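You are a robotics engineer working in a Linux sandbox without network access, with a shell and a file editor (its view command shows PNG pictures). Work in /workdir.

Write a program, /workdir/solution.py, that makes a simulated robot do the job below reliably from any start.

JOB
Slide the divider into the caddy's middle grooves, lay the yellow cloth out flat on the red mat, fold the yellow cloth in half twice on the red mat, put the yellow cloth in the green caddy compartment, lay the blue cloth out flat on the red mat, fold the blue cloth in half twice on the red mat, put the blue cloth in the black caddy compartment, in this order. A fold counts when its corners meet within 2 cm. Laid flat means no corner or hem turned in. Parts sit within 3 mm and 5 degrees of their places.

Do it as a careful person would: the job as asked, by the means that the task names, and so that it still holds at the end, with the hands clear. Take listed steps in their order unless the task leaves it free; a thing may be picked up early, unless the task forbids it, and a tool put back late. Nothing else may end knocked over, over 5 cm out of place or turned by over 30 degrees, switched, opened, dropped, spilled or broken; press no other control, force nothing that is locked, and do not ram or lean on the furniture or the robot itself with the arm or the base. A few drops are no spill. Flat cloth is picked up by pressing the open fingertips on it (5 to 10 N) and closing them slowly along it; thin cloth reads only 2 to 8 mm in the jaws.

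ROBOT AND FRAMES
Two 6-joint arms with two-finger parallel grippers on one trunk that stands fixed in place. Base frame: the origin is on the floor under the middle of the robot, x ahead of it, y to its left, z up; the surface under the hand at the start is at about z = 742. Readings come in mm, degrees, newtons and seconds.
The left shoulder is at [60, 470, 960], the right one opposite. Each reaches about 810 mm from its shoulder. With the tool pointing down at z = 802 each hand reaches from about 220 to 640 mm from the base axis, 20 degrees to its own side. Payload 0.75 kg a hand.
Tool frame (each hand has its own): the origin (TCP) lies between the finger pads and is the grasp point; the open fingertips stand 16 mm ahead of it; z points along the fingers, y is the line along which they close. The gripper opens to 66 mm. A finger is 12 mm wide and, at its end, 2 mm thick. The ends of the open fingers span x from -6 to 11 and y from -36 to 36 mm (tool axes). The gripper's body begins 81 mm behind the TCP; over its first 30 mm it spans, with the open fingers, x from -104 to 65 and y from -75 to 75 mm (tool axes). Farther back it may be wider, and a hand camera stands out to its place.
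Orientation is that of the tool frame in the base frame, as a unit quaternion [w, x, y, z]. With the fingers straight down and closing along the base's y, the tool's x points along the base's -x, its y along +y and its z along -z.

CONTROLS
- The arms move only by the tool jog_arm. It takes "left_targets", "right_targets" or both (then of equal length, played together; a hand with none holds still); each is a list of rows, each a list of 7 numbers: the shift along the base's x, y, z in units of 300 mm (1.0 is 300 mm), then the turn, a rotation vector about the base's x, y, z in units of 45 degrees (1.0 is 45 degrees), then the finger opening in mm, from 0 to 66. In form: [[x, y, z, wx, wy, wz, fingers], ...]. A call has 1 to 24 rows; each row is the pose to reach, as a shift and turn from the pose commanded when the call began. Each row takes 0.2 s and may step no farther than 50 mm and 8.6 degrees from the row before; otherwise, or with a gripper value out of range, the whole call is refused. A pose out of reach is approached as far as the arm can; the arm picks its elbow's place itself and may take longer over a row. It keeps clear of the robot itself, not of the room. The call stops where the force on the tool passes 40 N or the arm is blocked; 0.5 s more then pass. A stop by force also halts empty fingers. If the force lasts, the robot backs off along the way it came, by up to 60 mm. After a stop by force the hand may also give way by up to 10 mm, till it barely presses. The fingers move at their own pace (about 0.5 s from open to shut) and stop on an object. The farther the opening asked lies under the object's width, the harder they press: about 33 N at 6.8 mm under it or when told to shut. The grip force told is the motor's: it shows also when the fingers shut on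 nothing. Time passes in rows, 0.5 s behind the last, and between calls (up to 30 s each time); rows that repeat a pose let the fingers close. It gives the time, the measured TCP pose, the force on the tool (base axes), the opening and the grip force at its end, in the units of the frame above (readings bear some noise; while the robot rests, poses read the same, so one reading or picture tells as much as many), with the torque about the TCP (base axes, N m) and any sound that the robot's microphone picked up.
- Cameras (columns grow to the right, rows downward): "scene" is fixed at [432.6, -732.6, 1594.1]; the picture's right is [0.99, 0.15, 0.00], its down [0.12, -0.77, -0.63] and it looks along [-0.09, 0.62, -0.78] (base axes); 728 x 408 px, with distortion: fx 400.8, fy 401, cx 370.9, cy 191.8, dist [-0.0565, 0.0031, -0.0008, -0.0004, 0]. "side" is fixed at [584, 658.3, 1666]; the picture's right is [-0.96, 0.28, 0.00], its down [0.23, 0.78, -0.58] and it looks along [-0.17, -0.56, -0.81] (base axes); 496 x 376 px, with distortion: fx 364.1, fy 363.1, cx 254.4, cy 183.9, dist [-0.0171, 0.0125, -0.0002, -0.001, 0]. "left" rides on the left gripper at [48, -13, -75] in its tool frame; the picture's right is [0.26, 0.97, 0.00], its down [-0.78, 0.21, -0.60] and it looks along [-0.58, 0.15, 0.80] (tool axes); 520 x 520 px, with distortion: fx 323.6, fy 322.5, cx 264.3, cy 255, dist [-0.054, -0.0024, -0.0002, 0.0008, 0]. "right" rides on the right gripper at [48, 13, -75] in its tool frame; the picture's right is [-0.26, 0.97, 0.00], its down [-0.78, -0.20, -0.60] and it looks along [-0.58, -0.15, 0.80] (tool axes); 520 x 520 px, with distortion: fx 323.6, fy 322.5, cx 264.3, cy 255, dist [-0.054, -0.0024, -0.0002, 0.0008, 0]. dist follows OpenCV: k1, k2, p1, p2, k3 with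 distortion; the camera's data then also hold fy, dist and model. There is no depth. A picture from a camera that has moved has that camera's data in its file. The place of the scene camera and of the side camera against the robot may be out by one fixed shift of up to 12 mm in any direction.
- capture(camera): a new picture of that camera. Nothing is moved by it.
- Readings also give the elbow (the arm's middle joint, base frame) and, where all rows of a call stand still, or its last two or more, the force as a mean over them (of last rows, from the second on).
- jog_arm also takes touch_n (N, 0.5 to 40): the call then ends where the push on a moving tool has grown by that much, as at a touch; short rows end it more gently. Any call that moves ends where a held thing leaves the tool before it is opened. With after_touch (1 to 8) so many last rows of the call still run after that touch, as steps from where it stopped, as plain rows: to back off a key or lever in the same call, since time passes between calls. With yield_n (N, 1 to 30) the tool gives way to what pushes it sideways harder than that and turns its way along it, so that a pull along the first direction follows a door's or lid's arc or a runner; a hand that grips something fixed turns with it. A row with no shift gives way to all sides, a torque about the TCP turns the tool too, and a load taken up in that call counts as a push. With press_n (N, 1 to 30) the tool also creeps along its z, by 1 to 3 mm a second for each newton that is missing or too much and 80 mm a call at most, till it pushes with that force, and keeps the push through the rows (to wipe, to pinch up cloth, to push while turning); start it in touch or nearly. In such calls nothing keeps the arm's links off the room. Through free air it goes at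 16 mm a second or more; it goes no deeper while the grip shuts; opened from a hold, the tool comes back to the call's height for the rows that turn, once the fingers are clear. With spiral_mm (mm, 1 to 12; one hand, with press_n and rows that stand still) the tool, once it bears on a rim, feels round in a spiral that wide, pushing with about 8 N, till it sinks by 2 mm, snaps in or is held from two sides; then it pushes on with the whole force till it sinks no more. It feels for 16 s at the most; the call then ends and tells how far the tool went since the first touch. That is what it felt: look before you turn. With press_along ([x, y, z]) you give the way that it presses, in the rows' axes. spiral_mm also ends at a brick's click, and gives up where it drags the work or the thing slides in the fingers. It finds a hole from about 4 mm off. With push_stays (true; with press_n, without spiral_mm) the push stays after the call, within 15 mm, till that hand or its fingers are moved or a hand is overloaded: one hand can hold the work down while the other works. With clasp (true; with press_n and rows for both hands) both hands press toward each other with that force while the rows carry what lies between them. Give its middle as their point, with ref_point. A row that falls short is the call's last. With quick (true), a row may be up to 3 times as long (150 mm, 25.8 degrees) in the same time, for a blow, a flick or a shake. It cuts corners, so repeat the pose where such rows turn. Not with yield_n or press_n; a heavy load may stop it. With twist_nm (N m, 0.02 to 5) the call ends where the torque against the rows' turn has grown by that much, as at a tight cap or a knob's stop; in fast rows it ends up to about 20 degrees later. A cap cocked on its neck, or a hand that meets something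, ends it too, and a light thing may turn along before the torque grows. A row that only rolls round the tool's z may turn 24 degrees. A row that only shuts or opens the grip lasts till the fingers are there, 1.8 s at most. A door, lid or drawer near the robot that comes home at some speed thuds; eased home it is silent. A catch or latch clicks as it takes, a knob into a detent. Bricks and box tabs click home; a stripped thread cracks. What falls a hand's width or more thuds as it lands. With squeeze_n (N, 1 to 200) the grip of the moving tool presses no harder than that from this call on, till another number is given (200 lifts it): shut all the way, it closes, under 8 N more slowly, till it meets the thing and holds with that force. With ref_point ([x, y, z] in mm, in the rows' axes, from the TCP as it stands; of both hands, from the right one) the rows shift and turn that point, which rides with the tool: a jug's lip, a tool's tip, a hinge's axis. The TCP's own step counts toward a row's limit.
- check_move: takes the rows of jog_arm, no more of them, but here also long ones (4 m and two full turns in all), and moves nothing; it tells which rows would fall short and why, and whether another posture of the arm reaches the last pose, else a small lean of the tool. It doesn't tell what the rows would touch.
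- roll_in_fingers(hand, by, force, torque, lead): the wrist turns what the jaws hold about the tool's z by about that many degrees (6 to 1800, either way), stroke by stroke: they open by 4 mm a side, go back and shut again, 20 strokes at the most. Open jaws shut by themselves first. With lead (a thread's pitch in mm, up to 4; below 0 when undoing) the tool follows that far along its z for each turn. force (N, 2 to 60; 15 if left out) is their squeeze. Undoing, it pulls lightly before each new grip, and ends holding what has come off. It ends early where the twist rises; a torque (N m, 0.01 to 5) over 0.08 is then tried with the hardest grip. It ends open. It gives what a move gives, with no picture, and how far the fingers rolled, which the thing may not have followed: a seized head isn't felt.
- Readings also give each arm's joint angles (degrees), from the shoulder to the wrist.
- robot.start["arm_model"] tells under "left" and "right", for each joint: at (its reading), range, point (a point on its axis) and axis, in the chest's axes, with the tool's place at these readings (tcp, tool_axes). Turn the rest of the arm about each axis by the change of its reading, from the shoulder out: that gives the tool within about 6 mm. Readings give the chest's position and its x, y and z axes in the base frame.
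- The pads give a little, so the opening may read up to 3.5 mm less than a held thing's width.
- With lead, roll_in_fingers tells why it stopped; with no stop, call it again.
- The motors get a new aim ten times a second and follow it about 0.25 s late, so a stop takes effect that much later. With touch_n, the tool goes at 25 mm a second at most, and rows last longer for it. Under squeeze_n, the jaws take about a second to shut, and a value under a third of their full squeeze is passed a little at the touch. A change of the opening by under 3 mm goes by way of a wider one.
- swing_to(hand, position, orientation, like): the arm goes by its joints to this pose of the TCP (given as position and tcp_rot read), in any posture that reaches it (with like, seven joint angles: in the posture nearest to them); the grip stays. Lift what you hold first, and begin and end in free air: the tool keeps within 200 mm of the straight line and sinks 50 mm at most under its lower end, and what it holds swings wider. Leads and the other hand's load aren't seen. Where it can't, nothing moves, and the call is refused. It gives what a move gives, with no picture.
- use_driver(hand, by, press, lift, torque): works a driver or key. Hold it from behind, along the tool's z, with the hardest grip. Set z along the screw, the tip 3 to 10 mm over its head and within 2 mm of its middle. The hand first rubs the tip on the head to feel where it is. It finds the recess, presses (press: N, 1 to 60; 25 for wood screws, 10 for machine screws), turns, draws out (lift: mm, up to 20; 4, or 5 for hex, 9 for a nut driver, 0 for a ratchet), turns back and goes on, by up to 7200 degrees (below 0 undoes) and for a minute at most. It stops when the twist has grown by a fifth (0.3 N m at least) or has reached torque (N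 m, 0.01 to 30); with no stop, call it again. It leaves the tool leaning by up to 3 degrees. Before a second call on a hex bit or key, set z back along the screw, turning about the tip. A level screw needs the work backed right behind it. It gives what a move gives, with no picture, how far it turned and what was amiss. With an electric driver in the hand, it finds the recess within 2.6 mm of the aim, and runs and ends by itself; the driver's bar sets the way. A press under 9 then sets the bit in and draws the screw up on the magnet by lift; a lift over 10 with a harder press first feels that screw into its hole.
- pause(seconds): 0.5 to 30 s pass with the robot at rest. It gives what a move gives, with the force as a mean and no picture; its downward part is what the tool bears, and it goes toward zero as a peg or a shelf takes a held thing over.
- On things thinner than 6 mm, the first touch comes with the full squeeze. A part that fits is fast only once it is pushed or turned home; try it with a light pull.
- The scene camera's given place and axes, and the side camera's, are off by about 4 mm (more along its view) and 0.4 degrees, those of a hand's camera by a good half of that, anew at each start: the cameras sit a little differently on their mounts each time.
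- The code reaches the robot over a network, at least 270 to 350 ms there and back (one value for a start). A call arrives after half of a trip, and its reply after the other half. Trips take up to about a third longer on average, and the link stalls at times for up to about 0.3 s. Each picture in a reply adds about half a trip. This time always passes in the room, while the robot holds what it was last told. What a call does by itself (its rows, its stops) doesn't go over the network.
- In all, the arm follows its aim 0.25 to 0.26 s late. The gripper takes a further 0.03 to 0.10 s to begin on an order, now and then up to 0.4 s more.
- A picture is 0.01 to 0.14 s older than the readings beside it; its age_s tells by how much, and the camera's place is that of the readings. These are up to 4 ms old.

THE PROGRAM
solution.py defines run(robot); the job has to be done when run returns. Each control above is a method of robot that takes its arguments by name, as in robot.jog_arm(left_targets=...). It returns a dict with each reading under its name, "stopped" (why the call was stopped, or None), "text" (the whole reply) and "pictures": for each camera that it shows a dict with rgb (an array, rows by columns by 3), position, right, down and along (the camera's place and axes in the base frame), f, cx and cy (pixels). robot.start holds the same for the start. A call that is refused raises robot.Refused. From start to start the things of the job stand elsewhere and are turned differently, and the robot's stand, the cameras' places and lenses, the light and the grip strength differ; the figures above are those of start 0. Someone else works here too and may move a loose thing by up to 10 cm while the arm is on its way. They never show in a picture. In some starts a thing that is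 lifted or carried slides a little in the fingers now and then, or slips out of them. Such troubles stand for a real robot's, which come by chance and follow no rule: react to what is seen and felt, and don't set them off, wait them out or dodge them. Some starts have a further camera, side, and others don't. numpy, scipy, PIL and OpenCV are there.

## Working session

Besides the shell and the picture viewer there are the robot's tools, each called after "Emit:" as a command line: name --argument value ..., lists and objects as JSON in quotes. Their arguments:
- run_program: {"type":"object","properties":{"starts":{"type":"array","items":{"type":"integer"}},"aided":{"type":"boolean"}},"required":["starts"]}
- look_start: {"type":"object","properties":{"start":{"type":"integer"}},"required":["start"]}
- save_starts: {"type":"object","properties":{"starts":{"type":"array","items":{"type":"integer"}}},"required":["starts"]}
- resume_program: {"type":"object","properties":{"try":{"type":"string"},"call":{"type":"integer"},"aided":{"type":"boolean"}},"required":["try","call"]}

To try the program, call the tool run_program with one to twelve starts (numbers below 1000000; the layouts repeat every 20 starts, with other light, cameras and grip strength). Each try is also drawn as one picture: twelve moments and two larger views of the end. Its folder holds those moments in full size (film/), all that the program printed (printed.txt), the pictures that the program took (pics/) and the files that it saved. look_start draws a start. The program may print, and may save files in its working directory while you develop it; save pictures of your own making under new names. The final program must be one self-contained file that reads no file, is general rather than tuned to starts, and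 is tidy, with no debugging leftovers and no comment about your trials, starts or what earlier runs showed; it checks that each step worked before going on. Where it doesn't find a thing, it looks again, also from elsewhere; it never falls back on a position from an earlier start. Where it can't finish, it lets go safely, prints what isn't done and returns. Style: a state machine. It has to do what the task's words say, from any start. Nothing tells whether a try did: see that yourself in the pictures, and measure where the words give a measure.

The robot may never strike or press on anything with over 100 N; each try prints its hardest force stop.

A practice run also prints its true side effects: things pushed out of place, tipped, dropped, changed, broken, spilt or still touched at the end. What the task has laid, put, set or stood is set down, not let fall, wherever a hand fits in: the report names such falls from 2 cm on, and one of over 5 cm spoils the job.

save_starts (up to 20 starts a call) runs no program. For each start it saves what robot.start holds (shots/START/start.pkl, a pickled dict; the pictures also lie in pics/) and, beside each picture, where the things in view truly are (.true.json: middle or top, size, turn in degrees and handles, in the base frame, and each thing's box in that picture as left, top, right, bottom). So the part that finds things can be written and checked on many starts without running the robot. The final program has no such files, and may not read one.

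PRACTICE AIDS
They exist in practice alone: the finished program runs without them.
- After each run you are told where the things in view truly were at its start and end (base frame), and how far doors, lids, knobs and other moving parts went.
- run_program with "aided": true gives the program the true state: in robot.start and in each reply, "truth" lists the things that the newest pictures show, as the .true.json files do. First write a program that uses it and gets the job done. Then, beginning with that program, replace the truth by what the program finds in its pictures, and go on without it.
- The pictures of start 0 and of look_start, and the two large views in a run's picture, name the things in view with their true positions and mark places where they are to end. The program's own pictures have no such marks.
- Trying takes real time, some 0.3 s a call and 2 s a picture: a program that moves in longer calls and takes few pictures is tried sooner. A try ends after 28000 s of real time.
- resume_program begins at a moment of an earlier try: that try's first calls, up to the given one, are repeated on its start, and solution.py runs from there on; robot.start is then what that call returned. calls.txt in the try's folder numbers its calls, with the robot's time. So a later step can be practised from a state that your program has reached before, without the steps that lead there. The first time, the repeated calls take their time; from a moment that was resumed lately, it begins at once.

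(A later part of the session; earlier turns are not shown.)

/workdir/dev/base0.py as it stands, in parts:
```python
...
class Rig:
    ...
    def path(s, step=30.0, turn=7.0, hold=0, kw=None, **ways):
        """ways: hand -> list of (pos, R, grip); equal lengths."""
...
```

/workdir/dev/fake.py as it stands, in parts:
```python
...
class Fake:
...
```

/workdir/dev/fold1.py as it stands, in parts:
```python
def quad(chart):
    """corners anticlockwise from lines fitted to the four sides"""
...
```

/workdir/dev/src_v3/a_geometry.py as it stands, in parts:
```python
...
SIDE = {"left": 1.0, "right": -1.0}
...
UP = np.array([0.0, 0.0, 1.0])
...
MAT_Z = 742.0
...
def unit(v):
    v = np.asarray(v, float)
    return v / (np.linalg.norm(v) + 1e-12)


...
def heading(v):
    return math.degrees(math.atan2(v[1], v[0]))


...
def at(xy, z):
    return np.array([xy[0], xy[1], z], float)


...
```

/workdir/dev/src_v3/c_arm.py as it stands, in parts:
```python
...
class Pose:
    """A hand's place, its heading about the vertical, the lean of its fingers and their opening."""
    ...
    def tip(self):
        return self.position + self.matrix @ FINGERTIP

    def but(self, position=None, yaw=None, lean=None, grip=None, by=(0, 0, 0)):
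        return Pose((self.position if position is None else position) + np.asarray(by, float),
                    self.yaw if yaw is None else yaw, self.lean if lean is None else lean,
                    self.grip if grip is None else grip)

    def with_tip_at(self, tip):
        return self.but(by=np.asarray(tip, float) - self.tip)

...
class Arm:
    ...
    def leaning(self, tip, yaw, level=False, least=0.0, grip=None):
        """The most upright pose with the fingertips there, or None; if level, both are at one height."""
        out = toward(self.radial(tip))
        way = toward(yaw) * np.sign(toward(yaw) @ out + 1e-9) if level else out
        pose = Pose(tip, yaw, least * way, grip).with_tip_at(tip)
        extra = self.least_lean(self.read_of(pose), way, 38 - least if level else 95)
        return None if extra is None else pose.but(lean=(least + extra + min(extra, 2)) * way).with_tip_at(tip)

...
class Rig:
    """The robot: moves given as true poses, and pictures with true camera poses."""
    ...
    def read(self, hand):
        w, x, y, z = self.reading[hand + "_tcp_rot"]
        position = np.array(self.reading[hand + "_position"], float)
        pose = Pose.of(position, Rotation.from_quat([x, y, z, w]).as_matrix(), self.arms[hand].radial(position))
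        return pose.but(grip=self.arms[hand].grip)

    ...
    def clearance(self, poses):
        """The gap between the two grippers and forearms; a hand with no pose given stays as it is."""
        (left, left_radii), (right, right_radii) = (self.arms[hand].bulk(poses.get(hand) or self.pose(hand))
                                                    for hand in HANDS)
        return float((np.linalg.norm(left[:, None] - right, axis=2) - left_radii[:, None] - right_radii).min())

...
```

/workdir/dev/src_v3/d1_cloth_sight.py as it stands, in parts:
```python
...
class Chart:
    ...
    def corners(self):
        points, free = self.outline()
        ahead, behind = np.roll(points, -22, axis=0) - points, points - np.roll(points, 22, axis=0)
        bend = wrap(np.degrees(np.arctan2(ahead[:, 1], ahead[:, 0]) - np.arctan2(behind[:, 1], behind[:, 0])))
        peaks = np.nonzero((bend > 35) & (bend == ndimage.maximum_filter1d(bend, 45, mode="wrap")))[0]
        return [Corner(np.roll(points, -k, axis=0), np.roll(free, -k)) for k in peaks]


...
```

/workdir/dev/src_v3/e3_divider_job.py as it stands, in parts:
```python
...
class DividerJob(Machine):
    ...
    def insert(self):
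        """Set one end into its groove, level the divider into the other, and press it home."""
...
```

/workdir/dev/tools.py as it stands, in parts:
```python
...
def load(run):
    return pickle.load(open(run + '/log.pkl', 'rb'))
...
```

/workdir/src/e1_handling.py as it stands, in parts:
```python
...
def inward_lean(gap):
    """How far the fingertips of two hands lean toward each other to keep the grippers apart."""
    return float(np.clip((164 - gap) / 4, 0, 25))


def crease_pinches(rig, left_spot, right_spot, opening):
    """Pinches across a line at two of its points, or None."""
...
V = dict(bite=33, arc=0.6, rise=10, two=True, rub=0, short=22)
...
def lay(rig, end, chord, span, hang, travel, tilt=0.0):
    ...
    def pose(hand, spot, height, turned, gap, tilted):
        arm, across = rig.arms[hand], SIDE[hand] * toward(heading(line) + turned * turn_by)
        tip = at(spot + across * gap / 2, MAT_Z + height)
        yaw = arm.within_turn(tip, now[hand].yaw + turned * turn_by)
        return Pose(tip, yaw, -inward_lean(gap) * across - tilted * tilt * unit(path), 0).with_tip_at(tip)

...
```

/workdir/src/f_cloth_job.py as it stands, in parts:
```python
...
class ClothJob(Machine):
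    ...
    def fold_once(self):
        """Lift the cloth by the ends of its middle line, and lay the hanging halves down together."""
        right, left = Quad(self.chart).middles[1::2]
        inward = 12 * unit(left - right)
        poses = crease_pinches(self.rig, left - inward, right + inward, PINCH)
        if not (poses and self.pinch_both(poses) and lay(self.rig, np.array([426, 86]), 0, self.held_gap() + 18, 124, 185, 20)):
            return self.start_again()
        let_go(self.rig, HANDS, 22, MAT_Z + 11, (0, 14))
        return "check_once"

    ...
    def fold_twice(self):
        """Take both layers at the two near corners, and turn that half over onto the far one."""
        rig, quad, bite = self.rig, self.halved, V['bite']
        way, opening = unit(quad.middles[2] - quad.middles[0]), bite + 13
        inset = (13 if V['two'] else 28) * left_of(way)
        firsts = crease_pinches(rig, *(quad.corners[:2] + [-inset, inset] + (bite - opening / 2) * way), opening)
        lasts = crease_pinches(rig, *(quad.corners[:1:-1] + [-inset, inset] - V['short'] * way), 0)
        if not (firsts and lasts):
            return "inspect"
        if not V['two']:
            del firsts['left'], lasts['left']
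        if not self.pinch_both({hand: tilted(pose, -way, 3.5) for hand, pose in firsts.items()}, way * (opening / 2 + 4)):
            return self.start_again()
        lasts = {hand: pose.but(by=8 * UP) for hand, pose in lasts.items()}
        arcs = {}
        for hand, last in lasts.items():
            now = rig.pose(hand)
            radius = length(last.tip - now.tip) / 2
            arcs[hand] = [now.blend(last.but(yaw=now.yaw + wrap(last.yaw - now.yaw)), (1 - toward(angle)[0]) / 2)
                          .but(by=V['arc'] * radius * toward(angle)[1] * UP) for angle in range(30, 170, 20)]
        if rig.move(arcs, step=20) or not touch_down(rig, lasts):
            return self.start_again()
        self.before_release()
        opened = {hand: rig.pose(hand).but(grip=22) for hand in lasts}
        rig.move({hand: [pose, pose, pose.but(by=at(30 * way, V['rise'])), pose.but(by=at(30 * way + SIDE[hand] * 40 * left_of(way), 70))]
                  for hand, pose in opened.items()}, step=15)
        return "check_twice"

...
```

```bash
cd /workdir; grep -E "fold_twice" runs/020_start110/trace.txt | cut -c1-270; python3 - <<'E'
import pickle
for k in (110,108):
  L=pickle.load(open('/workdir/runs/020_start%d/log.pkl'%k,'rb'))
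  seen=0
  for n,kw,r in L:
    if n!='cap' and 'out of reach' in r.get('text',''):
        seen+=1
        if seen in (1,6,10): print(r['tag'],r['text'][:700]); print()
E
```

```text
== y:check_once1 -> fold_twice t=304 real=1188 44.4k [139 297 144 295] b[ 4  5  5 20] 
#137 y:fold_twice1  t=309.8 n13   | l tip[309.3  23.2 835.6] aim[311.1  12.4 823.9] yaw-105 lean[ -5. -35.] F[-4.  4.  2.] o47.6 g0 | r tip[286.3 -88.3 832.3] aim[286.3 -75.7 823.5] yaw72 lean[17. 29.] F[-3. -4.  1.] o48.6 g0
#138 y:fold_twice1 pinch.touch_down t=312.0 n3   | l tip[313.   12.2 765.2] aim[311.3  12.4 765.9] yaw-106 lean[ -6. -36.] F[-2.  4.  3.] o47.6 g0 | r tip[287.7 -68.1 769.4] aim[286.1 -75.4 765.6] yaw75 lean[14. 34.] F[-0.  1.  1.] o48.6 g0
#139 y:fold_twice1 pinch.touch_down t=313.5 n3   | l tip[311.5  11.3 748.1] aim[310.2  12.8 745. ] yaw-106 lean[ -6. -36.] F[-2.  6.  8.] o47.7 g0 | r tip[285.7 -77.9 748.1] aim[285.1 -80.6 744.6] yaw74 lean[13. 34.] F[-2. -1.  9.] o48.5 g0
#140 y:fold_twice1 pinch t=317.7 n14   | l tip[335.3  -1.5 747.8] aim[351.1  10.8 747.4] yaw-108 lean[ -8. -36.] F[-8.  4.  9.] o6.3 g4 | r tip[315.5 -88.8 748.4] aim[322.1 -93.1 747.2] yaw75 lean[12. 35.] F[-5. -2.  9.] o1.8 g33
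#141 y:fold_twice1 pinch t=319.4 n3   | l tip[337.5  -1.7 748.1] aim[335.3  -1.5 747.8] yaw-108 lean[ -7. -36.] F[-6.  2.  8.] o2.0 g18
#142 y:fold_twice1  t=324.8 n24  REACH | l tip[537.8 -57.6 787. ] aim[548.8 -52.3 792.2] yaw-107 lean[  4. -52.] F[-10.   4.   3.] o2.0 g18 | r tip[ 515.6 -147.5  788.5] aim[ 522.4 -147.2  792.9] yaw73 lean[ 9. 34.] F[-6. -1.  3.] o1.7 g32
#143 y:fold_twice1  t=325.9 n4  REACH | l tip[537.9 -56.6 787.5] aim[551.  -51.9 790.1] yaw-107 lean[  4. -52.] F[-2. -1.  1.] o2.0 g18 | r tip[ 518.5 -147.   789.8] aim[ 524.  -147.6  790.1] yaw73 lean[10. 34.] F[-2.  1.  1.] o1.8 g32
#144 y:fold_twice1  t=327.0 n4  REACH | l tip[536.4 -55.4 786.3] aim[551.  -51.9 790.1] yaw-107 lean[  3. -51.] F[-4. -1.  1.] o2.0 g18 | r tip[ 518.6 -146.1  791.2] aim[ 524.  -147.6  790.1] yaw74 lean[ 9. 34.] F[-5.  1.  0.] o1.8 g32
#145 y:fold_twice1  t=328.1 n3  REACH | l tip[536.8 -54.3 787.1] aim[551.  -51.9 790.1] yaw-107 lean[  3. -50.] F[-10.   3.   3.] o2.0 g18 | r tip[ 519.  -145.2  792.7] aim[ 524.  -147.6  790.1] yaw74 lean[ 9. 35.] F[-1.  3. -1.] o1.8 g32
#146 y:fold_twice1  t=329.2 n3  REACH | l tip[536.3 -53.8 787. ] aim[551.  -51.9 790.1] yaw-107 lean[  3. -50.] F[-9.  2.  2.] o2.0 g18 | r tip[ 520.5 -145.3  793.1] aim[ 524.  -147.6  790.1] yaw74 lean[10. 35.] F[-1.  4. -1.] o1.8 g32
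   MOVE y:fold_twice1  out of reach
#147 y:fold_twice1 touch_down t=330.4 n3  REACH | l tip[535.1 -53.3 788.4] aim[557.7 -53.9 774.5] yaw-107 lean[  2. -50.] F[-9.  3.  2.] o2.0 g18 | r tip[ 523.5 -145.7  793. ] aim[ 530.7 -149.5  774.6] yaw74 lean[10. 35.] F[-6.  0.  2.] o1.8 g32
#148 y:fold_twice1 touch_down t=331.6 n3  REACH | l tip[535.2 -53.2 788.4] aim[557.7 -53.9 774.5] yaw-107 lean[  2. -50.] F[-10.   2.   3.] o2.0 g19 | r tip[ 525.9 -146.5  787.4] aim[ 530.7 -149.5  774.6] yaw74 lean[10. 35.] F[-7.  1.  1.] o1.8 g32
#149 y:fold_twice1 touch_down t=332.6 n3  REACH | l tip[536.  -52.9 790. ] aim[557.7 -53.9 774.5] yaw-107 lean[  2. -49.] F[-12.   5.   3.] o2.0 g18 | r tip[ 527.6 -146.6  785.4] aim[ 530.7 -149.5  774.6] yaw74 lean[10. 35.] F[-7.  1.  2.] o1.8 g32
#150 y:fold_twice1 touch_down t=333.8 n3  REACH | l tip[536.1 -52.7 789.6] aim[557.7 -53.9 774.5] yaw-107 lean[  2. -49.] F[ 2. -6.  1.] o2.0 g18 | r tip[ 527.2 -146.7  783.6] aim[ 530.7 -149.5  774.6] yaw74 lean[10. 35.] F[-5.  2.  2.] o1.8 g33
   MOVE y:fold_twice1 touch_down out of reach
#155 y:fold_twice1  t=338.0 n13  REACH | l tip[553.9 -47.2 788.6] aim[583.1 -40.9 850.3] yaw-106 lean[  7. -53.] F[-11.   7.   3.] o24.1 g0 | r tip[ 554.1 -165.3  778.8] aim[ 562.3 -187.9  843.1] yaw73 lean[10. 34.] F[-7. -4.  2.] o23.8 g0
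#156 y:fold_twice1  t=339.1 n8  REACH | l tip[554.1 -47.4 788.3] aim[583.1 -40.9 850.3] yaw-106 lean[  6. -53.] F[-12.   7.   4.] o24.1 g0 | r tip[ 562.4 -158.4  781.8] aim[ 562.3 -187.9  843.1] yaw73 lean[10. 35.] F[-7. -4.  2.] o23.8 g0
#157 y:fold_twice1  t=340.3 n7  REACH | l tip[554.3 -47.2 788.1] aim[583.1 -40.9 850.3] yaw-106 lean[  6. -52.] F[-7.  5.  3.] o24.1 g0 | r tip[ 568.1 -154.8  782.6] aim[ 562.3 -187.9  843.1] yaw75 lean[10. 35.] F[-7. -2.  2.] o23.8 g0
#158 y:fold_twice1  t=341.4 n6  REACH | l tip[554.4 -47.  788.1] aim[583.1 -40.9 850.3] yaw-106 lean[  6. -53.] F[-5.  4.  2.] o24.1 g0 | r tip[ 569.3 -164.   781.9] aim[ 562.3 -187.9  843.1] yaw74 lean[ 9. 34.] F[ 8.  3. -4.] o23.8 g0
   MOVE y:fold_twice1  out of reach
== y:fold_twice1 -> check_twice t=341
y:fold_twice1  clock: 324.8
left_position: [553.3, -40.2, 806.5]
left_tcp_rot: [0.382, 0.686, 0.564, -0.255]
left_contact_force: [-10.5, 4.1, 2.7]
left_ft_torque: [-0.08, -0.08, 0.0]
left_opening: 2.0
left_gripper_force: 18.4
left_joint angles: [36.1, 70.2, 0.0, 36.0, 56.5, 46.9, -95.7]
left_elbow: [303.1, 292.5, 1007.6]
left hand out of reach, approached as far as the arm can: row 22 (row 22: joint 2 at its end (1 is at the shoulder); short by 3.0 mm and 3.0 degrees)
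right_position: [518.7, -156.6, 802.3]
right_tcp_rot: [0.248, -0.577, 0.76, 0.165]
right_contact_force: [-6.1, -0.7, 2.9]
right_ft_torque: [-0.02, -0.02, -0.07]
right_opening: 1.7
right_gripper_force: 32.1
right_joint angles: [26.1, 39.2, 0.0

y:fold_twice1 touch_down clock: 330.4
left_position: [550.3, -37.1, 808.5]
left_tcp_rot: [0.359, 0.693, 0.57, -0.257]
left_contact_force: [-9.0, 3.3, 2.1]
left_ft_torque: [-0.1, -0.09, 0.03]
left_opening: 2.0
left_gripper_force: 18.4
left_joint angles: [36.1, 70.5, 0.0, 33.7, 52.4, 50.1, -91.1]
left_elbow: [307.1, 292.6, 999.9]
left hand out of reach, approached as far as the arm can: row 1 (row 1: joint 2 at its end (1 is at the shoulder); short by 9.0 mm and 6.0 degrees)
right_position: [526.3, -155.2, 806.5]
right_tcp_rot: [0.261, -0.581, 0.753, 0.166]
right_contact_force: [-6.2, 0.4, 1.9]
right_ft_torque: [-0.01, 0.09, 0.01]
right_opening: 1.8
right_gripper_force: 32.2
right_joint angles: [25.6, 39.6, 0.0, 88.6,

y:fold_twice1  clock: 338.0
left_position: [568.8, -29.1, 807.7]
left_tcp_rot: [0.397, 0.678, 0.569, -0.244]
left_contact_force: [-10.9, 7.4, 2.9]
left_ft_torque: [-0.04, -0.07, 0.0]
left_opening: 24.1
left_gripper_force: 0.1
left_joint angles: [34.7, 70.2, 0.0, 36.2, 57.3, 45.6, -97.2]
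left_elbow: [310.6, 295.0, 1003.4]
left hand out of reach, approached as far as the arm can: row 5 (row 5: joint 2 at its end (1 is at the shoulder); short by 12.0 mm and 2.0 degrees)
right_position: [556.9, -174.4, 792.6]
right_tcp_rot: [0.258, -0.577, 0.759, 0.158]
right_contact_force: [-7.4, -3.8, 1.7]
right_ft_torque: [0.04, -0.04, 0.0]
right_opening: 23.8
right_gripper_force: 0.2
right_joint angles: [22.5, 44.1, 0.0, 8

y:fold_once1 let_go clock: 313.6
left_position: [289.9, 116.8, 775.3]
left_tcp_rot: [0.113, 0.737, 0.645, 0.167]
left_contact_force: [4.3, -5.6, -5.0]
left_ft_torque: [-0.03, 0.06, -0.09]
left_opening: 21.9
left_gripper_force: 0.0
left_joint angles: [67.3, 30.1, 0.0, 110.3, -37.1, 39.2, -1.3]
left_elbow: [141.1, 285.5, 1190.3]
right_position: [286.0, -182.2, 764.0]
right_tcp_rot: [-0.136, 0.706, -0.683, 0.13]
right_contact_force: [2.9, 1.3, -1.5]
right_ft_torque: [0.05, 0.0, 0.12]
right_opening: 21.5
right_gripper_force: 0.0
right_joint angles: [61.9, 23.7, 0.0, 126.7, -47.1, 25.9, 12.3]
right_elbow: [142.2, -315.7, 1211.5]
right hand out of reach, approached as far as the arm can: row 4 (row 4: the arm would m
```

```bash
cd /workdir/dev; cat lib.py | head -30; python3 - <<'E'
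import sys; sys.path.insert(0,'/workdir/dev')
from lib import *
import fake
rig=Rig(fake.Fake(0))
for y0 in (0,14):
  for x in (286,520,535,552,565):
    p=crease_pinches(rig,np.array([x,y0+61.]),np.array([x,y0-61.]),46)
    print(y0,x,p and [(h,q.tip.round(),q.lean.round(),round(q.yaw)) for h,q in p.items()], p and round(rig.clearance(p)))
a=rig.arms['right']; print(a.upper,a.fore,a.wrist_to_tcp,a.shoulder)
for x,y in((552,-60),(552,-47),(580,-60)):
    q=a.leaning(at((x,y),752),-90); print(x,y,q.lean.round())
import pickle
L=pickle.load(open('/workdir/runs/020_start108/log.pkl','rb'))
for n,kw,r in L:
    if n!='cap' and 'out of reach' in r.get('text',''): print([l for l in r['text'].splitlines() if 'out of reach' in l])
print(fake.Fake(0).start['arm_model']['right']['range'])
E
```

```text
import glob
for _f in sorted(glob.glob('/workdir/src/*.py')):
    exec(compile(open(_f).read(), _f, 'exec'))
from tools import *
def qmat(q): return Rotation.from_quat([q[1], q[2], q[3], q[0]]).as_matrix()
def truth_of(i):
    d = {}
    for f in glob.glob(f'/workdir/shots/{i % 20}/pics/*.true.json'):
        for t in json.load(open(f))['things']: d[t['name']] = t
    return d
np.set_printoptions(suppress=True, precision=2, linewidth=170)
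def view_of(p): return View(p, p.get('cast'))
def fix_casts(run):
    first = {}; out = caps(run)
    for k, p, r in out: p['cast'] = first.setdefault(k, p.get('cast'))
    return out
def draw_chart(ch, views, scale=0.6, marks=()):
    local = np.stack(np.meshgrid(*map(np.arange, ch.LOW, ch.HIGH), indexing="ij"), axis=-1)
    pts = np.concatenate([ch.mat.world(local), np.full((*local.shape[:2], 1), 743.5)], axis=-1)
    acc = np.zeros((*pts.shape[:2], 3)); W = np.zeros(pts.shape[:2]) + 1e-12
    for v in views:
        px = v.project(pts.reshape(-1, 3)).astype(np.float32).reshape(*pts.shape[:2], 2)
        im = cv2.remap(v.rgb, px, None, cv2.INTER_CUBIC); c = v.colours_at(pts)
        good = (c.is_mat() | c.is_table() | c.is_blue() | (c.blue < -0.5) & (c.bright > 35) | (c.bright > 90))
        w = (v.sharpness_at(pts) * (0.02 * (c.bright > 0) + cv2.GaussianBlur(morph(good, cv2.MORPH_CLOSE, 4).astype(np.float32), (0, 0), 2))) ** 4
        acc += w[..., None] * im; W += w
    im = np.clip(acc / W[..., None] * 1.15, 0, 255).astype(np.uint8)[::-1, ::-1, ::-1].copy()
    def P(xy):
        c = ch.HIGH - 1 - ch.mat.local(xy); return (int(c[1]), int(c[0]))
    if ch.area > 500:
0 286 [('left', array([286.,  56., 744.]), array([  0., -10.]), 90), ('right', array([286., -56., 744.]), array([ 0., 10.]), 270)] 11
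0 520 [('left', array([520.,  56., 744.]), array([  0., -12.]), 90), ('right', array([520., -56., 744.]), array([ 0., 12.]), 270)] 19
0 535 [('left', array([535.,  56., 744.]), array([  0., -19.]), 90), ('right', array([535., -56., 744.]), array([ 0., 19.]), 270)] 46
0 552 [('left', array([552.,  56., 744.]), array([  0., -28.]), 90), ('right', array([552., -56., 744.]), array([ 0., 28.]), 270)] 76
0 565 None None
14 286 [('left', array([286.,  70., 744.]), array([  0., -10.]), 90), ('right', array([286., -42., 744.]), array([ 0., 10.]), 270)] 11
14 520 [('left', array([520.,  70., 744.]), array([  0., -10.]), 90), ('right', array([520., -42., 744.]), array([ 0., 17.]), 270)] 25
14 535 [('left', array([535.,  70., 744.]), array([  0., -15.]), 90), ('right', array([535., -42., 744.]), array([ 0., 23.]), 270)] 46
14 552 [('left', array([552.,  70., 744.]), array([  0., -22.]), 90), ('right', array([552., -42., 744.]), array([ 0., 34.]), 270)] 75
14 565 None None
305.85161434918075 299.979065936275 199.74826657570773 [  60. -470.  960.]
552 -60 [13. 11.]
552 -47 [14. 12.]
580 -60 [18. 14.]
["right hand out of reach, approached as far as the arm can: row 4 (row 4: the arm would meet the robot's body; short by 23.0 mm and 0.0 degrees)"]
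["right hand out of reach, approached as far as the arm can: row 1 (row 1: the arm would meet the robot's body; short by 26.0 mm and 1.0 degrees)"]
["right hand out of reach, approached as far as the arm can: row 1 (row 1: the arm would meet the robot's body; short by 28.0 mm and 1.0 degrees)"]
["right hand out of reach, approached as far as the arm can: row 1 (row 1: the arm would meet the robot's body; short by 26.0 mm and 1.0 degrees)"]
[[-175.0, 175.0], [-104.0, 70.0], [0.0, 0.0], [2.0, 178.0], [-175.0, 175.0], [-105.0, 126.0], [-175.0, 175.0]]
```

```bash
cd /workdir; python3 - <<'E'
p='/workdir/src/e1_handling.py'; s=open(p).read()
s=s.replace('''        return Pose(tip, yaw, -inward_lean(gap) * across - tilted * tilt * unit(path), 0).with_tip_at(tip)''','''        back = tilted * tilt * (SIDE[hand] * path[1] > 0) * unit(path)
        return Pose(tip, yaw, -inward_lean(gap) * across - back, 0).with_tip_at(tip)''')
open(p,'w').write(s)
p='/workdir/src/f_cloth_job.py'; s=open(p).read()
s=s.replace("np.array([426, 86])","np.array([430, 80])")
s=s.replace('''        lasts = crease_pinches(rig, *(quad.corners[:1:-1] + [-inset, inset] - V['short'] * way), 0)
        if not (firsts and lasts):
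            return "inspect"
''','''        lasts = {hand: rig.arms[hand].leaning(at(corner - side * (inset + 5 * unit(inset)) - V['short'] * way, MAT_Z + 10),
                                              heading(way) + 90 * side, least=17, grip=0)
                 for (hand, side), corner in zip(SIDE.items(), quad.corners[:1:-1])}
        if firsts is None or None in lasts.values():
            return "inspect"
''')
s=s.replace('''        lasts = {hand: pose.but(by=8 * UP) for hand, pose in lasts.items()}
''','')
open(p,'w').write(s)
E
dev/build.sh dev/e16.py; cd dev; G='==|Error|MOVE|File|fold_|stow|check' python3 fake_states.py 0 2>&1 | sed -n '/fold_once1/,$p' | sed 's/F\[[^]]*\]//g; s/aim\[[^]]*\]//g' | cut -c1-220;  G='Error|MOVE|File|check_twice' python3 fake_states.py 1 3 11 2>&1 | cut -c1-150
```

```text
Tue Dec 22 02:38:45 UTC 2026
#105 y:fold_once1 fold_once.pinch_both t=161.9 n8   | l tip[423.  135.8 842.8]  yaw-90 lean[0. 0.]  o48.0 g30 | r tip[ 424.8 -136.4  842.9]  yaw90 lean[0. 0.]  o48.0 g30
#108 y:fold_once1 fold_once.pinch_both.pinch.pinch.touch_down t=163.4 n3   | l tip[423.  135.8 764.8]  yaw-90 lean[-0.  0.]  o48.0 g30 | r tip[ 424.8 -136.3  764.9]  yaw90 lean[-0.  0.] F[-
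#109 y:fold_once1 fold_once.pinch_both.pinch.pinch.touch_down t=164.6 n2   | l tip[423.7 136.3 743.8]  yaw-90 lean[-0.  0.]  o48.0 g30 | r tip[ 424.6 -136.4  743.9]  yaw90 lean[-0.  0.] F[-
#110 y:fold_once1 fold_once.pinch_both.pinch.pinch t=168.3 n14   | l tip[423.7 136.3 743.8]  yaw-90 lean[-0.  0.]  o1.3 g30 | r tip[ 424.6 -136.4  743.9]  yaw90 lean[-0.  0.] 
PINCH y:fold_once1 True [('left', 1.3, 30.0), ('right', 1.3, 30.0)]
#111 y:fold_once1 fold_once.lay t=173.7 n23   | l tip[ 572.3 -106.5  900.3]  yaw-180 lean[ 35. -37.]  o1.3 g30 | r tip[ 287.8 -104.8  900.9]  yaw-0 lean[0. 0.]  o1.3 g30
#112 y:fold_once1 fold_once.lay t=176.8 n11   | l tip[573.   79.1 752.8]  yaw-180 lean[  1. -21.]  o1.3 g30 | r tip[286.7  80.2 752.8]  yaw0 lean[1. 2.]  o1.3 g30
#113 y:fold_once1 fold_once.let_go t=178.8 n6   | l tip[571.9 108.1 824.8]  yaw-180 lean[  1. -21.]  o22.0 g30 | r tip[286.   92.8 827.3]  yaw0 lean[2. 6.]  o22.0 g30
== y:fold_once1 -> check_once t=179 real=6  {'bite': 32, 'arc': 0.55, 'rise': 8, 'two': True, 'rub': 0, 'short': 22}
#114 y:check_once1 see t=183.5 n19   | l tip[ 461.9  242.8 1024.9]  yaw-127 lean[0. 0.]  o66.0 g30 | r tip[ 464.  -166.9 1024.9]  yaw127 lean[ 0. -0.]  o66.0 g30
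== y:check_once1 -> fold_twice t=183 real=6 44.3k [148 295 147 295] b[1 1 1 1] 
#117 y:fold_twice1 pinch_both t=189.1 n24   | l tip[327.9 157.7 926.6]  yaw36 lean[ 3. -8.]  o50.2 g30 | r tip[ 329.7 -139.2  926.7]  yaw-36 lean[3. 8.]  o50.2 g30
#118 y:fold_twice1 pinch_both t=192.2 n11   | l tip[285.7  69.3 844.2]  yaw90 lean[  4. -10.]  o45.0 g30 | r tip[287.5 -42.6 844.5]  yaw-90 lean[ 3. 10.]  o45.0 g30
#121 y:fold_twice1 pinch_both.pinch.pinch.touch_down t=193.6 n3   | l tip[285.7  69.3 766.2]  yaw90 lean[  4. -10.]  o45.0 g30 | r tip[287.4 -42.6 766.5]  yaw-90 lean[ 3. 10.]  o
#122 y:fold_twice1 pinch_both.pinch.pinch.touch_down t=194.9 n2   | l tip[286.7  69.9 745.2]  yaw90 lean[  4. -10.]  o45.0 g30 | r tip[287.4 -42.8 745.5]  yaw-90 lean[ 3. 10.]  o
#123 y:fold_twice1 pinch_both.pinch.pinch t=198.5 n14   | l tip[325.1  79.2 745.4]  yaw90 lean[  4. -10.]  o1.3 g30 | r tip[325.8 -50.  745.5]  yaw-90 lean[ 3. 10.]  o1.3 g30
PINCH y:fold_twice1 True [('left', 1.3, 30.0), ('right', 1.3, 30.0)]
#126 y:fold_twice1  t=202.2 n14   | l tip[536.8  70.5 782.7]  yaw90 lean[ 13. -11.]  o1.3 g30 | r tip[537.9 -42.5 782.7]  yaw-90 lean[14. 12.]  o1.3 g30
#127 y:fold_twice1 touch_down t=203.2 n1   | l tip[552.   69.9 773.8]  yaw90 lean[ 13. -11.]  o1.3 g30 | r tip[553.1 -42.  773.9]  yaw-90 lean[14. 12.]  o1.3 g30
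#128 y:fold_twice1 touch_down t=204.5 n2   | l tip[552.4  70.5 752.8]  yaw90 lean[ 13. -11.]  o1.3 g30 | r tip[552.9 -42.1 752.9]  yaw-90 lean[14. 12.]  o1.3 g30
#131 y:fold_twice1  t=207.3 n10   | l tip[581.9 109.9 822.7]  yaw90 lean[ 13. -11.]  o22.0 g30 | r tip[583.3 -81.9 822.8]  yaw-90 lean[14. 13.]  o22.0 g30
== y:fold_twice1 -> check_twice t=207 real=7  
#132 y:check_twice1 check_twice.see_packet.see t=213.0 n24   | l tip[505.3 159.7 921.5]  yaw-76 lean[ 1. -1.]  o62.6 g30 | r tip[ 507.  -131.9  921.5]  yaw76 lean[1. 1.]  o62.
#133 y:check_twice1 check_twice.see_packet.see t=214.2 n2   | l tip[499.5 163.6 929.9]  yaw-90 lean[0. 0.]  o66.0 g30 | r tip[ 501.2 -135.7  929.9]  yaw90 lean[0. 0.]  o66.0 g
== y:check_twice1 -> stow t=214 real=7 22.8k [148 151 147 151] b[1 1 1 1] [[8.0, -2.0], [8.0, -2.0]]
#136 y:check_twice1 close_ups t=216.3 n6   | l tip[536.9 157.1 843.6]  yaw-80 lean[  6. -34.]  o66.0 g30 | r tip[ 537.9 -128.8  843.7]  yaw80 lean[ 6. 34.]  o66.0 g30
#139 y:stow1  t=219.0 n9   | l tip[ 461.9  242.8 1024.9]  yaw-127 lean[0. 0.]  o66.0 g30
#140 y:stow1 see_caddy t=222.4 n13   | r tip[ 387.5 -272.  1065.3]  yaw0 lean[-18.  -0.]  o66.0 g30
#142 y:stow1 see_caddy t=226.1 n14   | r tip[ 459.4 -388.1 1045. ]  yaw90 lean[  0. -15.]  o66.0 g30
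#144 y:stow1  t=229.7 n14   | r tip[456.9 -62.3 848.5]  yaw0 lean[13.  7.]  o49.0 g30
#146 y:stow1 pinch.pinch.touch_down t=231.2 n3   | r tip[507.1 -48.6 764.9]  yaw0 lean[13.  7.]  o49.0 g30
#147 y:stow1 pinch.pinch.touch_down t=232.4 n2   | r tip[506.9 -48.7 743.9]  yaw0 lean[13.  7.]  o49.0 g30
#148 y:stow1 pinch.pinch t=236.1 n14   | r tip[498.6  -9.8 744.1]  yaw0 lean[13.  7.]  o1.3 g30
PINCH y:stow1 True [('right', 1.3, 30.0)]
#150 y:stow1  t=240.7 n19   | r tip[ 351.4 -246.8  936.9]  yaw-0 lean[0. 0.]  o1.3 g30
#153 y:stow1  t=244.6 n15   | r tip[ 351.3 -422.8  761.1]  yaw-0 lean[ 0. 20.]  o1.3 g30
#154 y:stow1 let_go t=246.6 n6   | r tip[ 351.4 -446.2  831.4]  yaw-0 lean[ 0. 20.]  o26.0 g30
== y:stow1 -> check_stowed t=247 real=9  
#155 y:check_stowed1 check_stowed t=247.9 n2   | r tip[ 351.6 -446.1  891.4]  yaw0 lean[ 0. 20.]  o66.0 g30
#156 y:check_stowed1 check_stowed t=251.5 n14   | r tip[ 351.5 -357.8 1026.9]  yaw90 lean[  0. -15.]  o66.0 g30
== y:check_stowed1 -> fetch t=252 real=9 34.6k [190 179 189 179] b[1 1 1 1] 
#158 y:check_stowed1  t=254.2 n9   | r tip[ 370.1 -403.4  892.4]  yaw30 lean[2. 1.]  o66.0 g30
== y:check_stowed1 -> stow_blue t=254 real=9  
== b:inspect1 -> take_any t=260 real=10 17k [131 131 131 131] m1 r1 
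== b:take_any1 -> draw_out t=273 real=10  
== b:draw_out1 -> take_tail t=297 real=10  
== b:take_tail1 -> take_neighbour t=322 real=11  (0.3, np.float64(-0.1), 400)
== b:take_neighbour1 -> inspect t=342 real=11  
== b:inspect2 -> smooth t=344 real=12 78k [291 271 291 271] m1 r1 
== b:smooth1 -> inspect t=362 real=12  
== b:inspect3 -> unroll t=365 real=12 78k [297 265 297 265] m1 r1 
== b:unroll1 -> inspect t=374 real=12  
== b:inspect4 -> pull t=377 real=13 82k [297 277 297 277] m1 r1 
== b:pull1 -> inspect t=386 real=13  
== b:inspect5 -> rub t=389 real=13 87k [297 297 297 297] m18 r13 
== b:rub1 -> inspect t=401 real=13  
== b:inspect6 -> fold_once t=403 real=13 88k [297 297 297 297] m1 r1 
#245 b:fold_once1 fold_once.pinch_both t=405.8 n8   | l tip[423.  135.8 842.8]  yaw-90 lean[0. 0.]  o48.0 g30 | r tip[ 424.8 -136.3  842.9]  yaw90 lean[0. 0.]  o48.0 g30
#248 b:fold_once1 fold_once.pinch_both.pinch.pinch.touch_down t=407.3 n3   | l tip[423.  135.8 764.8]  yaw-90 lean[-0.  0.]  o48.0 g30 | r tip[ 424.8 -136.3  764.9]  yaw90 lean[-0.  0.] F[-
#249 b:fold_once1 fold_once.pinch_both.pinch.pinch.touch_down t=408.5 n2   | l tip[423.6 136.3 743.8]  yaw-90 lean[-0.  0.]  o48.0 g30 | r tip[ 424.6 -136.4  743.9]  yaw90 lean[-0.  0.] F[-
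#250 b:fold_once1 fold_once.pinch_both.pinch.pinch t=412.2 n14   | l tip[423.6 136.3 743.8]  yaw-90 lean[-0.  0.]  o1.3 g30 | r tip[ 424.6 -136.4  743.9]  yaw90 lean[-0.  0.] 
PINCH b:fold_once1 True [('left', 1.3, 30.0), ('right', 1.3, 30.0)]
#251 b:fold_once1 fold_once.lay t=417.6 n23   | l tip[ 572.1 -106.3  900.6]  yaw-180 lean[ 35. -36.]  o1.3 g30 | r tip[ 287.8 -104.8  900.9]  yaw0 lean[0. 0.]  o1.3 g30
#252 b:fold_once1 fold_once.lay t=420.7 n11   | l tip[572.9  79.1 752.8]  yaw-180 lean[  1. -21.]  o1.3 g30 | r tip[286.6  80.2 752.7]  yaw0 lean[1. 2.]  o1.3 g30
#253 b:fold_once1 fold_once.let_go t=422.7 n6   | l tip[571.7 108.2 824.8]  yaw-180 lean[  1. -21.]  o22.0 g30 | r tip[286.   92.7 827.2]  yaw0 lean[2. 6.]  o22.0 g30
== b:fold_once1 -> check_once t=423 real=14  {'bite': 39, 'arc': 0.55, 'rise': 25, 'two': True, 'rub': 0, 'short': 22}
#254 b:check_once1 see t=427.4 n19   | l tip[ 461.9  242.9 1024.9]  yaw-127 lean[0. 0.]  o66.0 g30 | r tip[ 464.  -166.9 1024.9]  yaw127 lean[ 0. -0.]  o66.0 g30
== b:check_once1 -> fold_twice t=427 real=14 44.3k [148 295 147 295] b[1 1 1 1] 
#257 b:fold_twice1 pinch_both t=433.0 n24   | l tip[330.5 157.7 926.5]  yaw36 lean[ 3. -8.]  o55.5 g30 | r tip[ 332.3 -139.2  926.7]  yaw-36 lean[3. 8.]  o55.5 g30
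#258 b:fold_twice1 pinch_both t=436.1 n11   | l tip[289.2  69.3 844.2]  yaw90 lean[  4. -10.]  o52.0 g30 | r tip[291.  -42.6 844.5]  yaw-90 lean[ 3. 10.]  o52.0 g30
#261 b:fold_twice1 pinch_both.pinch.pinch.touch_down t=437.5 n3   | l tip[289.1  69.3 766.2]  yaw90 lean[  4. -10.]  o52.0 g30 | r tip[290.9 -42.6 766.5]  yaw-90 lean[ 3. 10.]  o
#262 b:fold_twice1 pinch_both.pinch.pinch.touch_down t=438.8 n2   | l tip[290.2  69.9 745.2]  yaw90 lean[  4. -10.]  o52.0 g30 | r tip[290.9 -42.7 745.5]  yaw-90 lean[ 3. 10.]  o
#263 b:fold_twice1 pinch_both.pinch.pinch t=442.4 n14   | l tip[332.   79.5 745.4]  yaw90 lean[  4. -10.]  o1.3 g30 | r tip[332.7 -50.1 745.6]  yaw-90 lean[ 3. 10.]  o1.3 g30
PINCH b:fold_twice1 True [('left', 1.3, 30.0), ('right', 1.3, 30.0)]
#266 b:fold_twice1  t=446.1 n14   | l tip[537.2  70.5 781.7]  yaw90 lean[ 13. -11.]  o1.3 g30 | r tip[538.3 -42.5 781.8]  yaw-90 lean[14. 12.]  o1.3 g30
#267 b:fold_twice1 touch_down t=447.1 n1   | l tip[552.   69.9 773.8]  yaw90 lean[ 13. -11.]  o1.3 g30 | r tip[553.1 -41.9 773.9]  yaw-90 lean[14. 12.]  o1.3 g30
#268 b:fold_twice1 touch_down t=448.4 n2   | l tip[552.4  70.5 752.8]  yaw90 lean[ 13. -11.]  o1.3 g30 | r tip[552.9 -42.1 752.9]  yaw-90 lean[14. 12.]  o1.3 g30
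#271 b:fold_twice1  t=451.2 n10   | l tip[581.9 109.9 822.7]  yaw90 lean[ 13. -11.]  o22.0 g30 | r tip[583.3 -81.8 822.8]  yaw-90 lean[14. 13.]  o22.0 g30
== b:fold_twice1 -> check_twice t=451 real=15  
#272 b:check_twice1 check_twice.see_packet.see t=456.9 n24   | l tip[505.3 159.8 921.5]  yaw-76 lean[ 1. -1.]  o62.6 g30 | r tip[ 507.  -131.9  921.5]  yaw76 lean[1. 1.]  o62.
#273 b:check_twice1 check_twice.see_packet.see t=458.1 n2   | l tip[499.4 163.7 929.8]  yaw-90 lean[0. 0.]  o66.0 g30 | r tip[ 501.2 -135.7  929.9]  yaw90 lean[0. 0.]  o66.0 g
== b:check_twice1 -> stow t=458 real=15 22.8k [148 151 147 151] b[1 1 1 1] [[8.0, -2.0], [8.0, -2.0]]
#276 b:check_twice1 close_ups t=460.2 n6   | l tip[536.9 157.1 843.6]  yaw-80 lean[  6. -34.]  o66.0 g30 | r tip[ 537.9 -128.8  843.8]  yaw80 lean[ 6. 35.]  o66.0 g30
#279 b:stow1  t=462.8 n9   | l tip[ 461.9  242.9 1024.9]  yaw-127 lean[0. 0.]  o66.0 g30
#280 b:stow1 see_caddy t=466.3 n13   | r tip[ 387.6 -272.  1065.3]  yaw0 lean[-18.  -0.]  o66.0 g30
#282 b:stow1 see_caddy t=469.9 n14   | r tip[ 459.5 -388.1 1045. ]  yaw90 lean[  0. -15.]  o66.0 g30
#284 b:stow1  t=473.6 n14   | r tip[456.9 -62.3 848.5]  yaw0 lean[13.  7.]  o49.0 g30
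#286 b:stow1 pinch.pinch.touch_down t=475.0 n3   | r tip[507.1 -48.5 764.9]  yaw0 lean[13.  7.]  o49.0 g30
#287 b:stow1 pinch.pinch.touch_down t=476.3 n2   | r tip[506.9 -48.7 743.9]  yaw0 lean[13.  7.]  o49.0 g30
#288 b:stow1 pinch.pinch t=479.9 n14   | r tip[498.6  -9.8 744.1]  yaw0 lean[13.  7.]  o1.3 g30
PINCH b:stow1 True [('right', 1.3, 30.0)]
#290 b:stow1  t=484.4 n18   | r tip[ 567.5 -246.9  936.9]  yaw-0 lean[ 0. -0.]  o1.3 g30
#293 b:stow1  t=488.2 n15   | r tip[ 567.4 -422.9  761. ]  yaw-0 lean[ 0. 20.]  o1.3 g30
#294 b:stow1 let_go t=490.3 n6   | r tip[ 567.6 -446.3  831.3]  yaw-0 lean[ 0. 20.]  o26.0 g30
== b:stow1 -> check_stowed t=490 real=17  
#295 b:check_stowed1 check_stowed t=491.5 n2   | r tip[ 567.9 -446.4  891.2]  yaw0 lean[ 0. 20.]  o66.0 g30
#296 b:check_stowed1 check_stowed t=495.2 n14   | r tip[ 567.6 -358.3 1026.6]  yaw90 lean[  3. -14.]  o66.0 g30
== b:check_stowed1 -> fetch t=495 real=17 34.6k [190 179 189 179] b[1 1 1 1] 
#298 b:check_stowed1  t=497.8 n9   | r tip[ 586.2 -403.4  892.4]  yaw30 lean[2. 1.]  o66.0 g30
== b:check_stowed1 -> done t=498 real=17  
#300 b:check_stowed1  t=501.3 n13   | l tip[ 347.4  401.7 1034. ]  yaw-45 lean[0. 0.]  o66.0 g30
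#301 b:check_stowed1  t=503.7 n8   | r tip[ 348.8 -401.5 1033.9]  yaw45 lean[ 0. -0.]  o66.0 g30
The job is done.

== y:fold_twice1 -> check_twice t=213 real=6  
#133 y:check_twice1 check_twice.see_packet.see t=218.2 n24   | l tip[505.7 160.1 921.3] aim[505.7 160.1 921.3] yaw-76 lean[ 1. -1.] F[ 0. -0. -1.] o62
#134 y:check_twice1 check_twice.see_packet.see t=219.5 n2   | l tip[499.8 164.  929.7] aim[499.8 164.  929.7] yaw-90 lean[0. 0.] F[ 0. -0. -1.] o66.0 
== y:check_twice1 -> stow t=220 real=6 22.8k [148 151 147 151] b[1 1 1 1] [[8.0, -2.0], [8.0, -2.0]]
#137 y:check_twice1 close_ups t=221.6 n6   | l tip[536.9 156.8 843.4] aim[536.9 156.8 843.4] yaw-80 lean[  6. -34.] F[ 0. -0. -1.] o66.0 g30 | r tip[ 
== b:fold_twice1 -> check_twice t=461 real=13  
#274 b:check_twice1 check_twice.see_packet.see t=466.6 n24   | l tip[505.7 160.1 921.3] aim[505.7 160.1 921.3] yaw-76 lean[ 1. -1.] F[ 0. -0. -1.] o62
#275 b:check_twice1 check_twice.see_packet.see t=467.8 n2   | l tip[499.9 164.  929.7] aim[499.9 164.  929.7] yaw-90 lean[0. 0.] F[ 0. -0. -1.] o66.0 
== b:check_twice1 -> stow t=468 real=13 22.8k [148 151 147 151] b[1 1 1 1] [[8.0, -2.0], [8.0, -2.0]]
#278 b:check_twice1 close_ups t=469.9 n6   | l tip[536.9 156.8 843.4] aim[536.9 156.8 843.4] yaw-80 lean[  6. -34.] F[ 0. -0. -1.] o66.0 g30 | r tip[ 
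== y:fold_twice1 -> check_twice t=208 real=6  
#129 y:check_twice1 check_twice.see_packet.see t=213.6 n24   | l tip[495.  167.3 936.6] aim[495.  167.3 936.6] yaw-93 lean[-0. -0.] F[ 1. -1. -0.] o66
#130 y:check_twice1 check_twice.see_packet.see t=214.9 n2   | l tip[501.3 163.4 929.2] aim[501.3 163.4 929.2] yaw-90 lean[-0. -0.] F[ 1. -1. -0.] o66.
== y:check_twice1 -> stow t=215 real=6 22.8k [148 151 147 151] b[1 1 1 1] [[8.0, -2.0], [8.0, -2.0]]
#133 y:check_twice1 close_ups t=216.9 n6   | l tip[537.8 155.7 844. ] aim[537.8 155.7 844. ] yaw-80 lean[  6. -35.] F[ 1. -1. -0.] o66.0 g30 | r tip[ 
== b:fold_twice1 -> check_twice t=452 real=12  
#269 b:check_twice1 check_twice.see_packet.see t=457.5 n24   | l tip[507.5 159.2 921.1] aim[507.5 159.2 921.1] yaw-76 lean[ 1. -1.] F[ 1. -1. -0.] o62
#270 b:check_twice1 check_twice.see_packet.see t=458.7 n2   | l tip[501.6 163.1 929.5] aim[501.6 163.1 929.5] yaw-90 lean[ 0. -0.] F[ 1. -1. -0.] o66.
== b:check_twice1 -> stow t=459 real=13 22.8k [148 151 147 151] b[1 1 1 1] [[8.0, -2.0], [8.0, -2.0]]
#273 b:check_twice1 close_ups t=460.8 n6   | l tip[537.9 156.1 844. ] aim[537.9 156.1 844. ] yaw-80 lean[  6. -35.] F[ 1. -1. -0.] o66.0 g30 | r tip[ 
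== y:fold_twice1 -> check_twice t=208 real=6  
#129 y:check_twice1 check_twice.see_packet.see t=213.8 n24   | l tip[497.3 170.6 937.4] aim[497.3 170.6 937.4] yaw-93 lean[ 0. -0.] F[0. 1. 0.] o66.0 
#130 y:check_twice1 check_twice.see_packet.see t=215.1 n2   | l tip[500.9 164.5 930.1] aim[500.9 164.5 930.1] yaw-90 lean[ 0. -0.] F[0. 1. 0.] o66.0 g
== y:check_twice1 -> stow t=215 real=7 22.8k [148 151 147 151] b[1 1 1 1] [[8.0, -2.0], [8.0, -2.0]]
#133 y:check_twice1 close_ups t=217.1 n6   | l tip[537.6 157.3 843.8] aim[537.6 157.3 843.8] yaw-80 lean[  6. -34.] F[0. 1. 0.] o66.0 g30 | r tip[ 536
== b:fold_twice1 -> check_twice t=453 real=14  
#269 b:check_twice1 check_twice.see_packet.see t=458.3 n24   | l tip[506.7 160.6 921.8] aim[506.7 160.6 921.8] yaw-76 lean[ 1. -1.] F[0. 1. 0.] o62.6 
#270 b:check_twice1 check_twice.see_packet.see t=459.5 n2   | l tip[500.8 164.5 930.1] aim[500.8 164.5 930.1] yaw-90 lean[ 0. -0.] F[0. 1. 0.] o66.0 g
== b:check_twice1 -> stow t=460 real=14 22.8k [148 151 147 151] b[1 1 1 1] [[8.0, -2.0], [8.0, -2.0]]
#273 b:check_twice1 close_ups t=461.6 n6   | l tip[537.5 157.3 843.9] aim[537.5 157.3 843.9] yaw-80 lean[  6. -34.] F[0. 1. 0.] o66.0 g30 | r tip[ 536
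The job is done.

The job is done.

The job is done.
```

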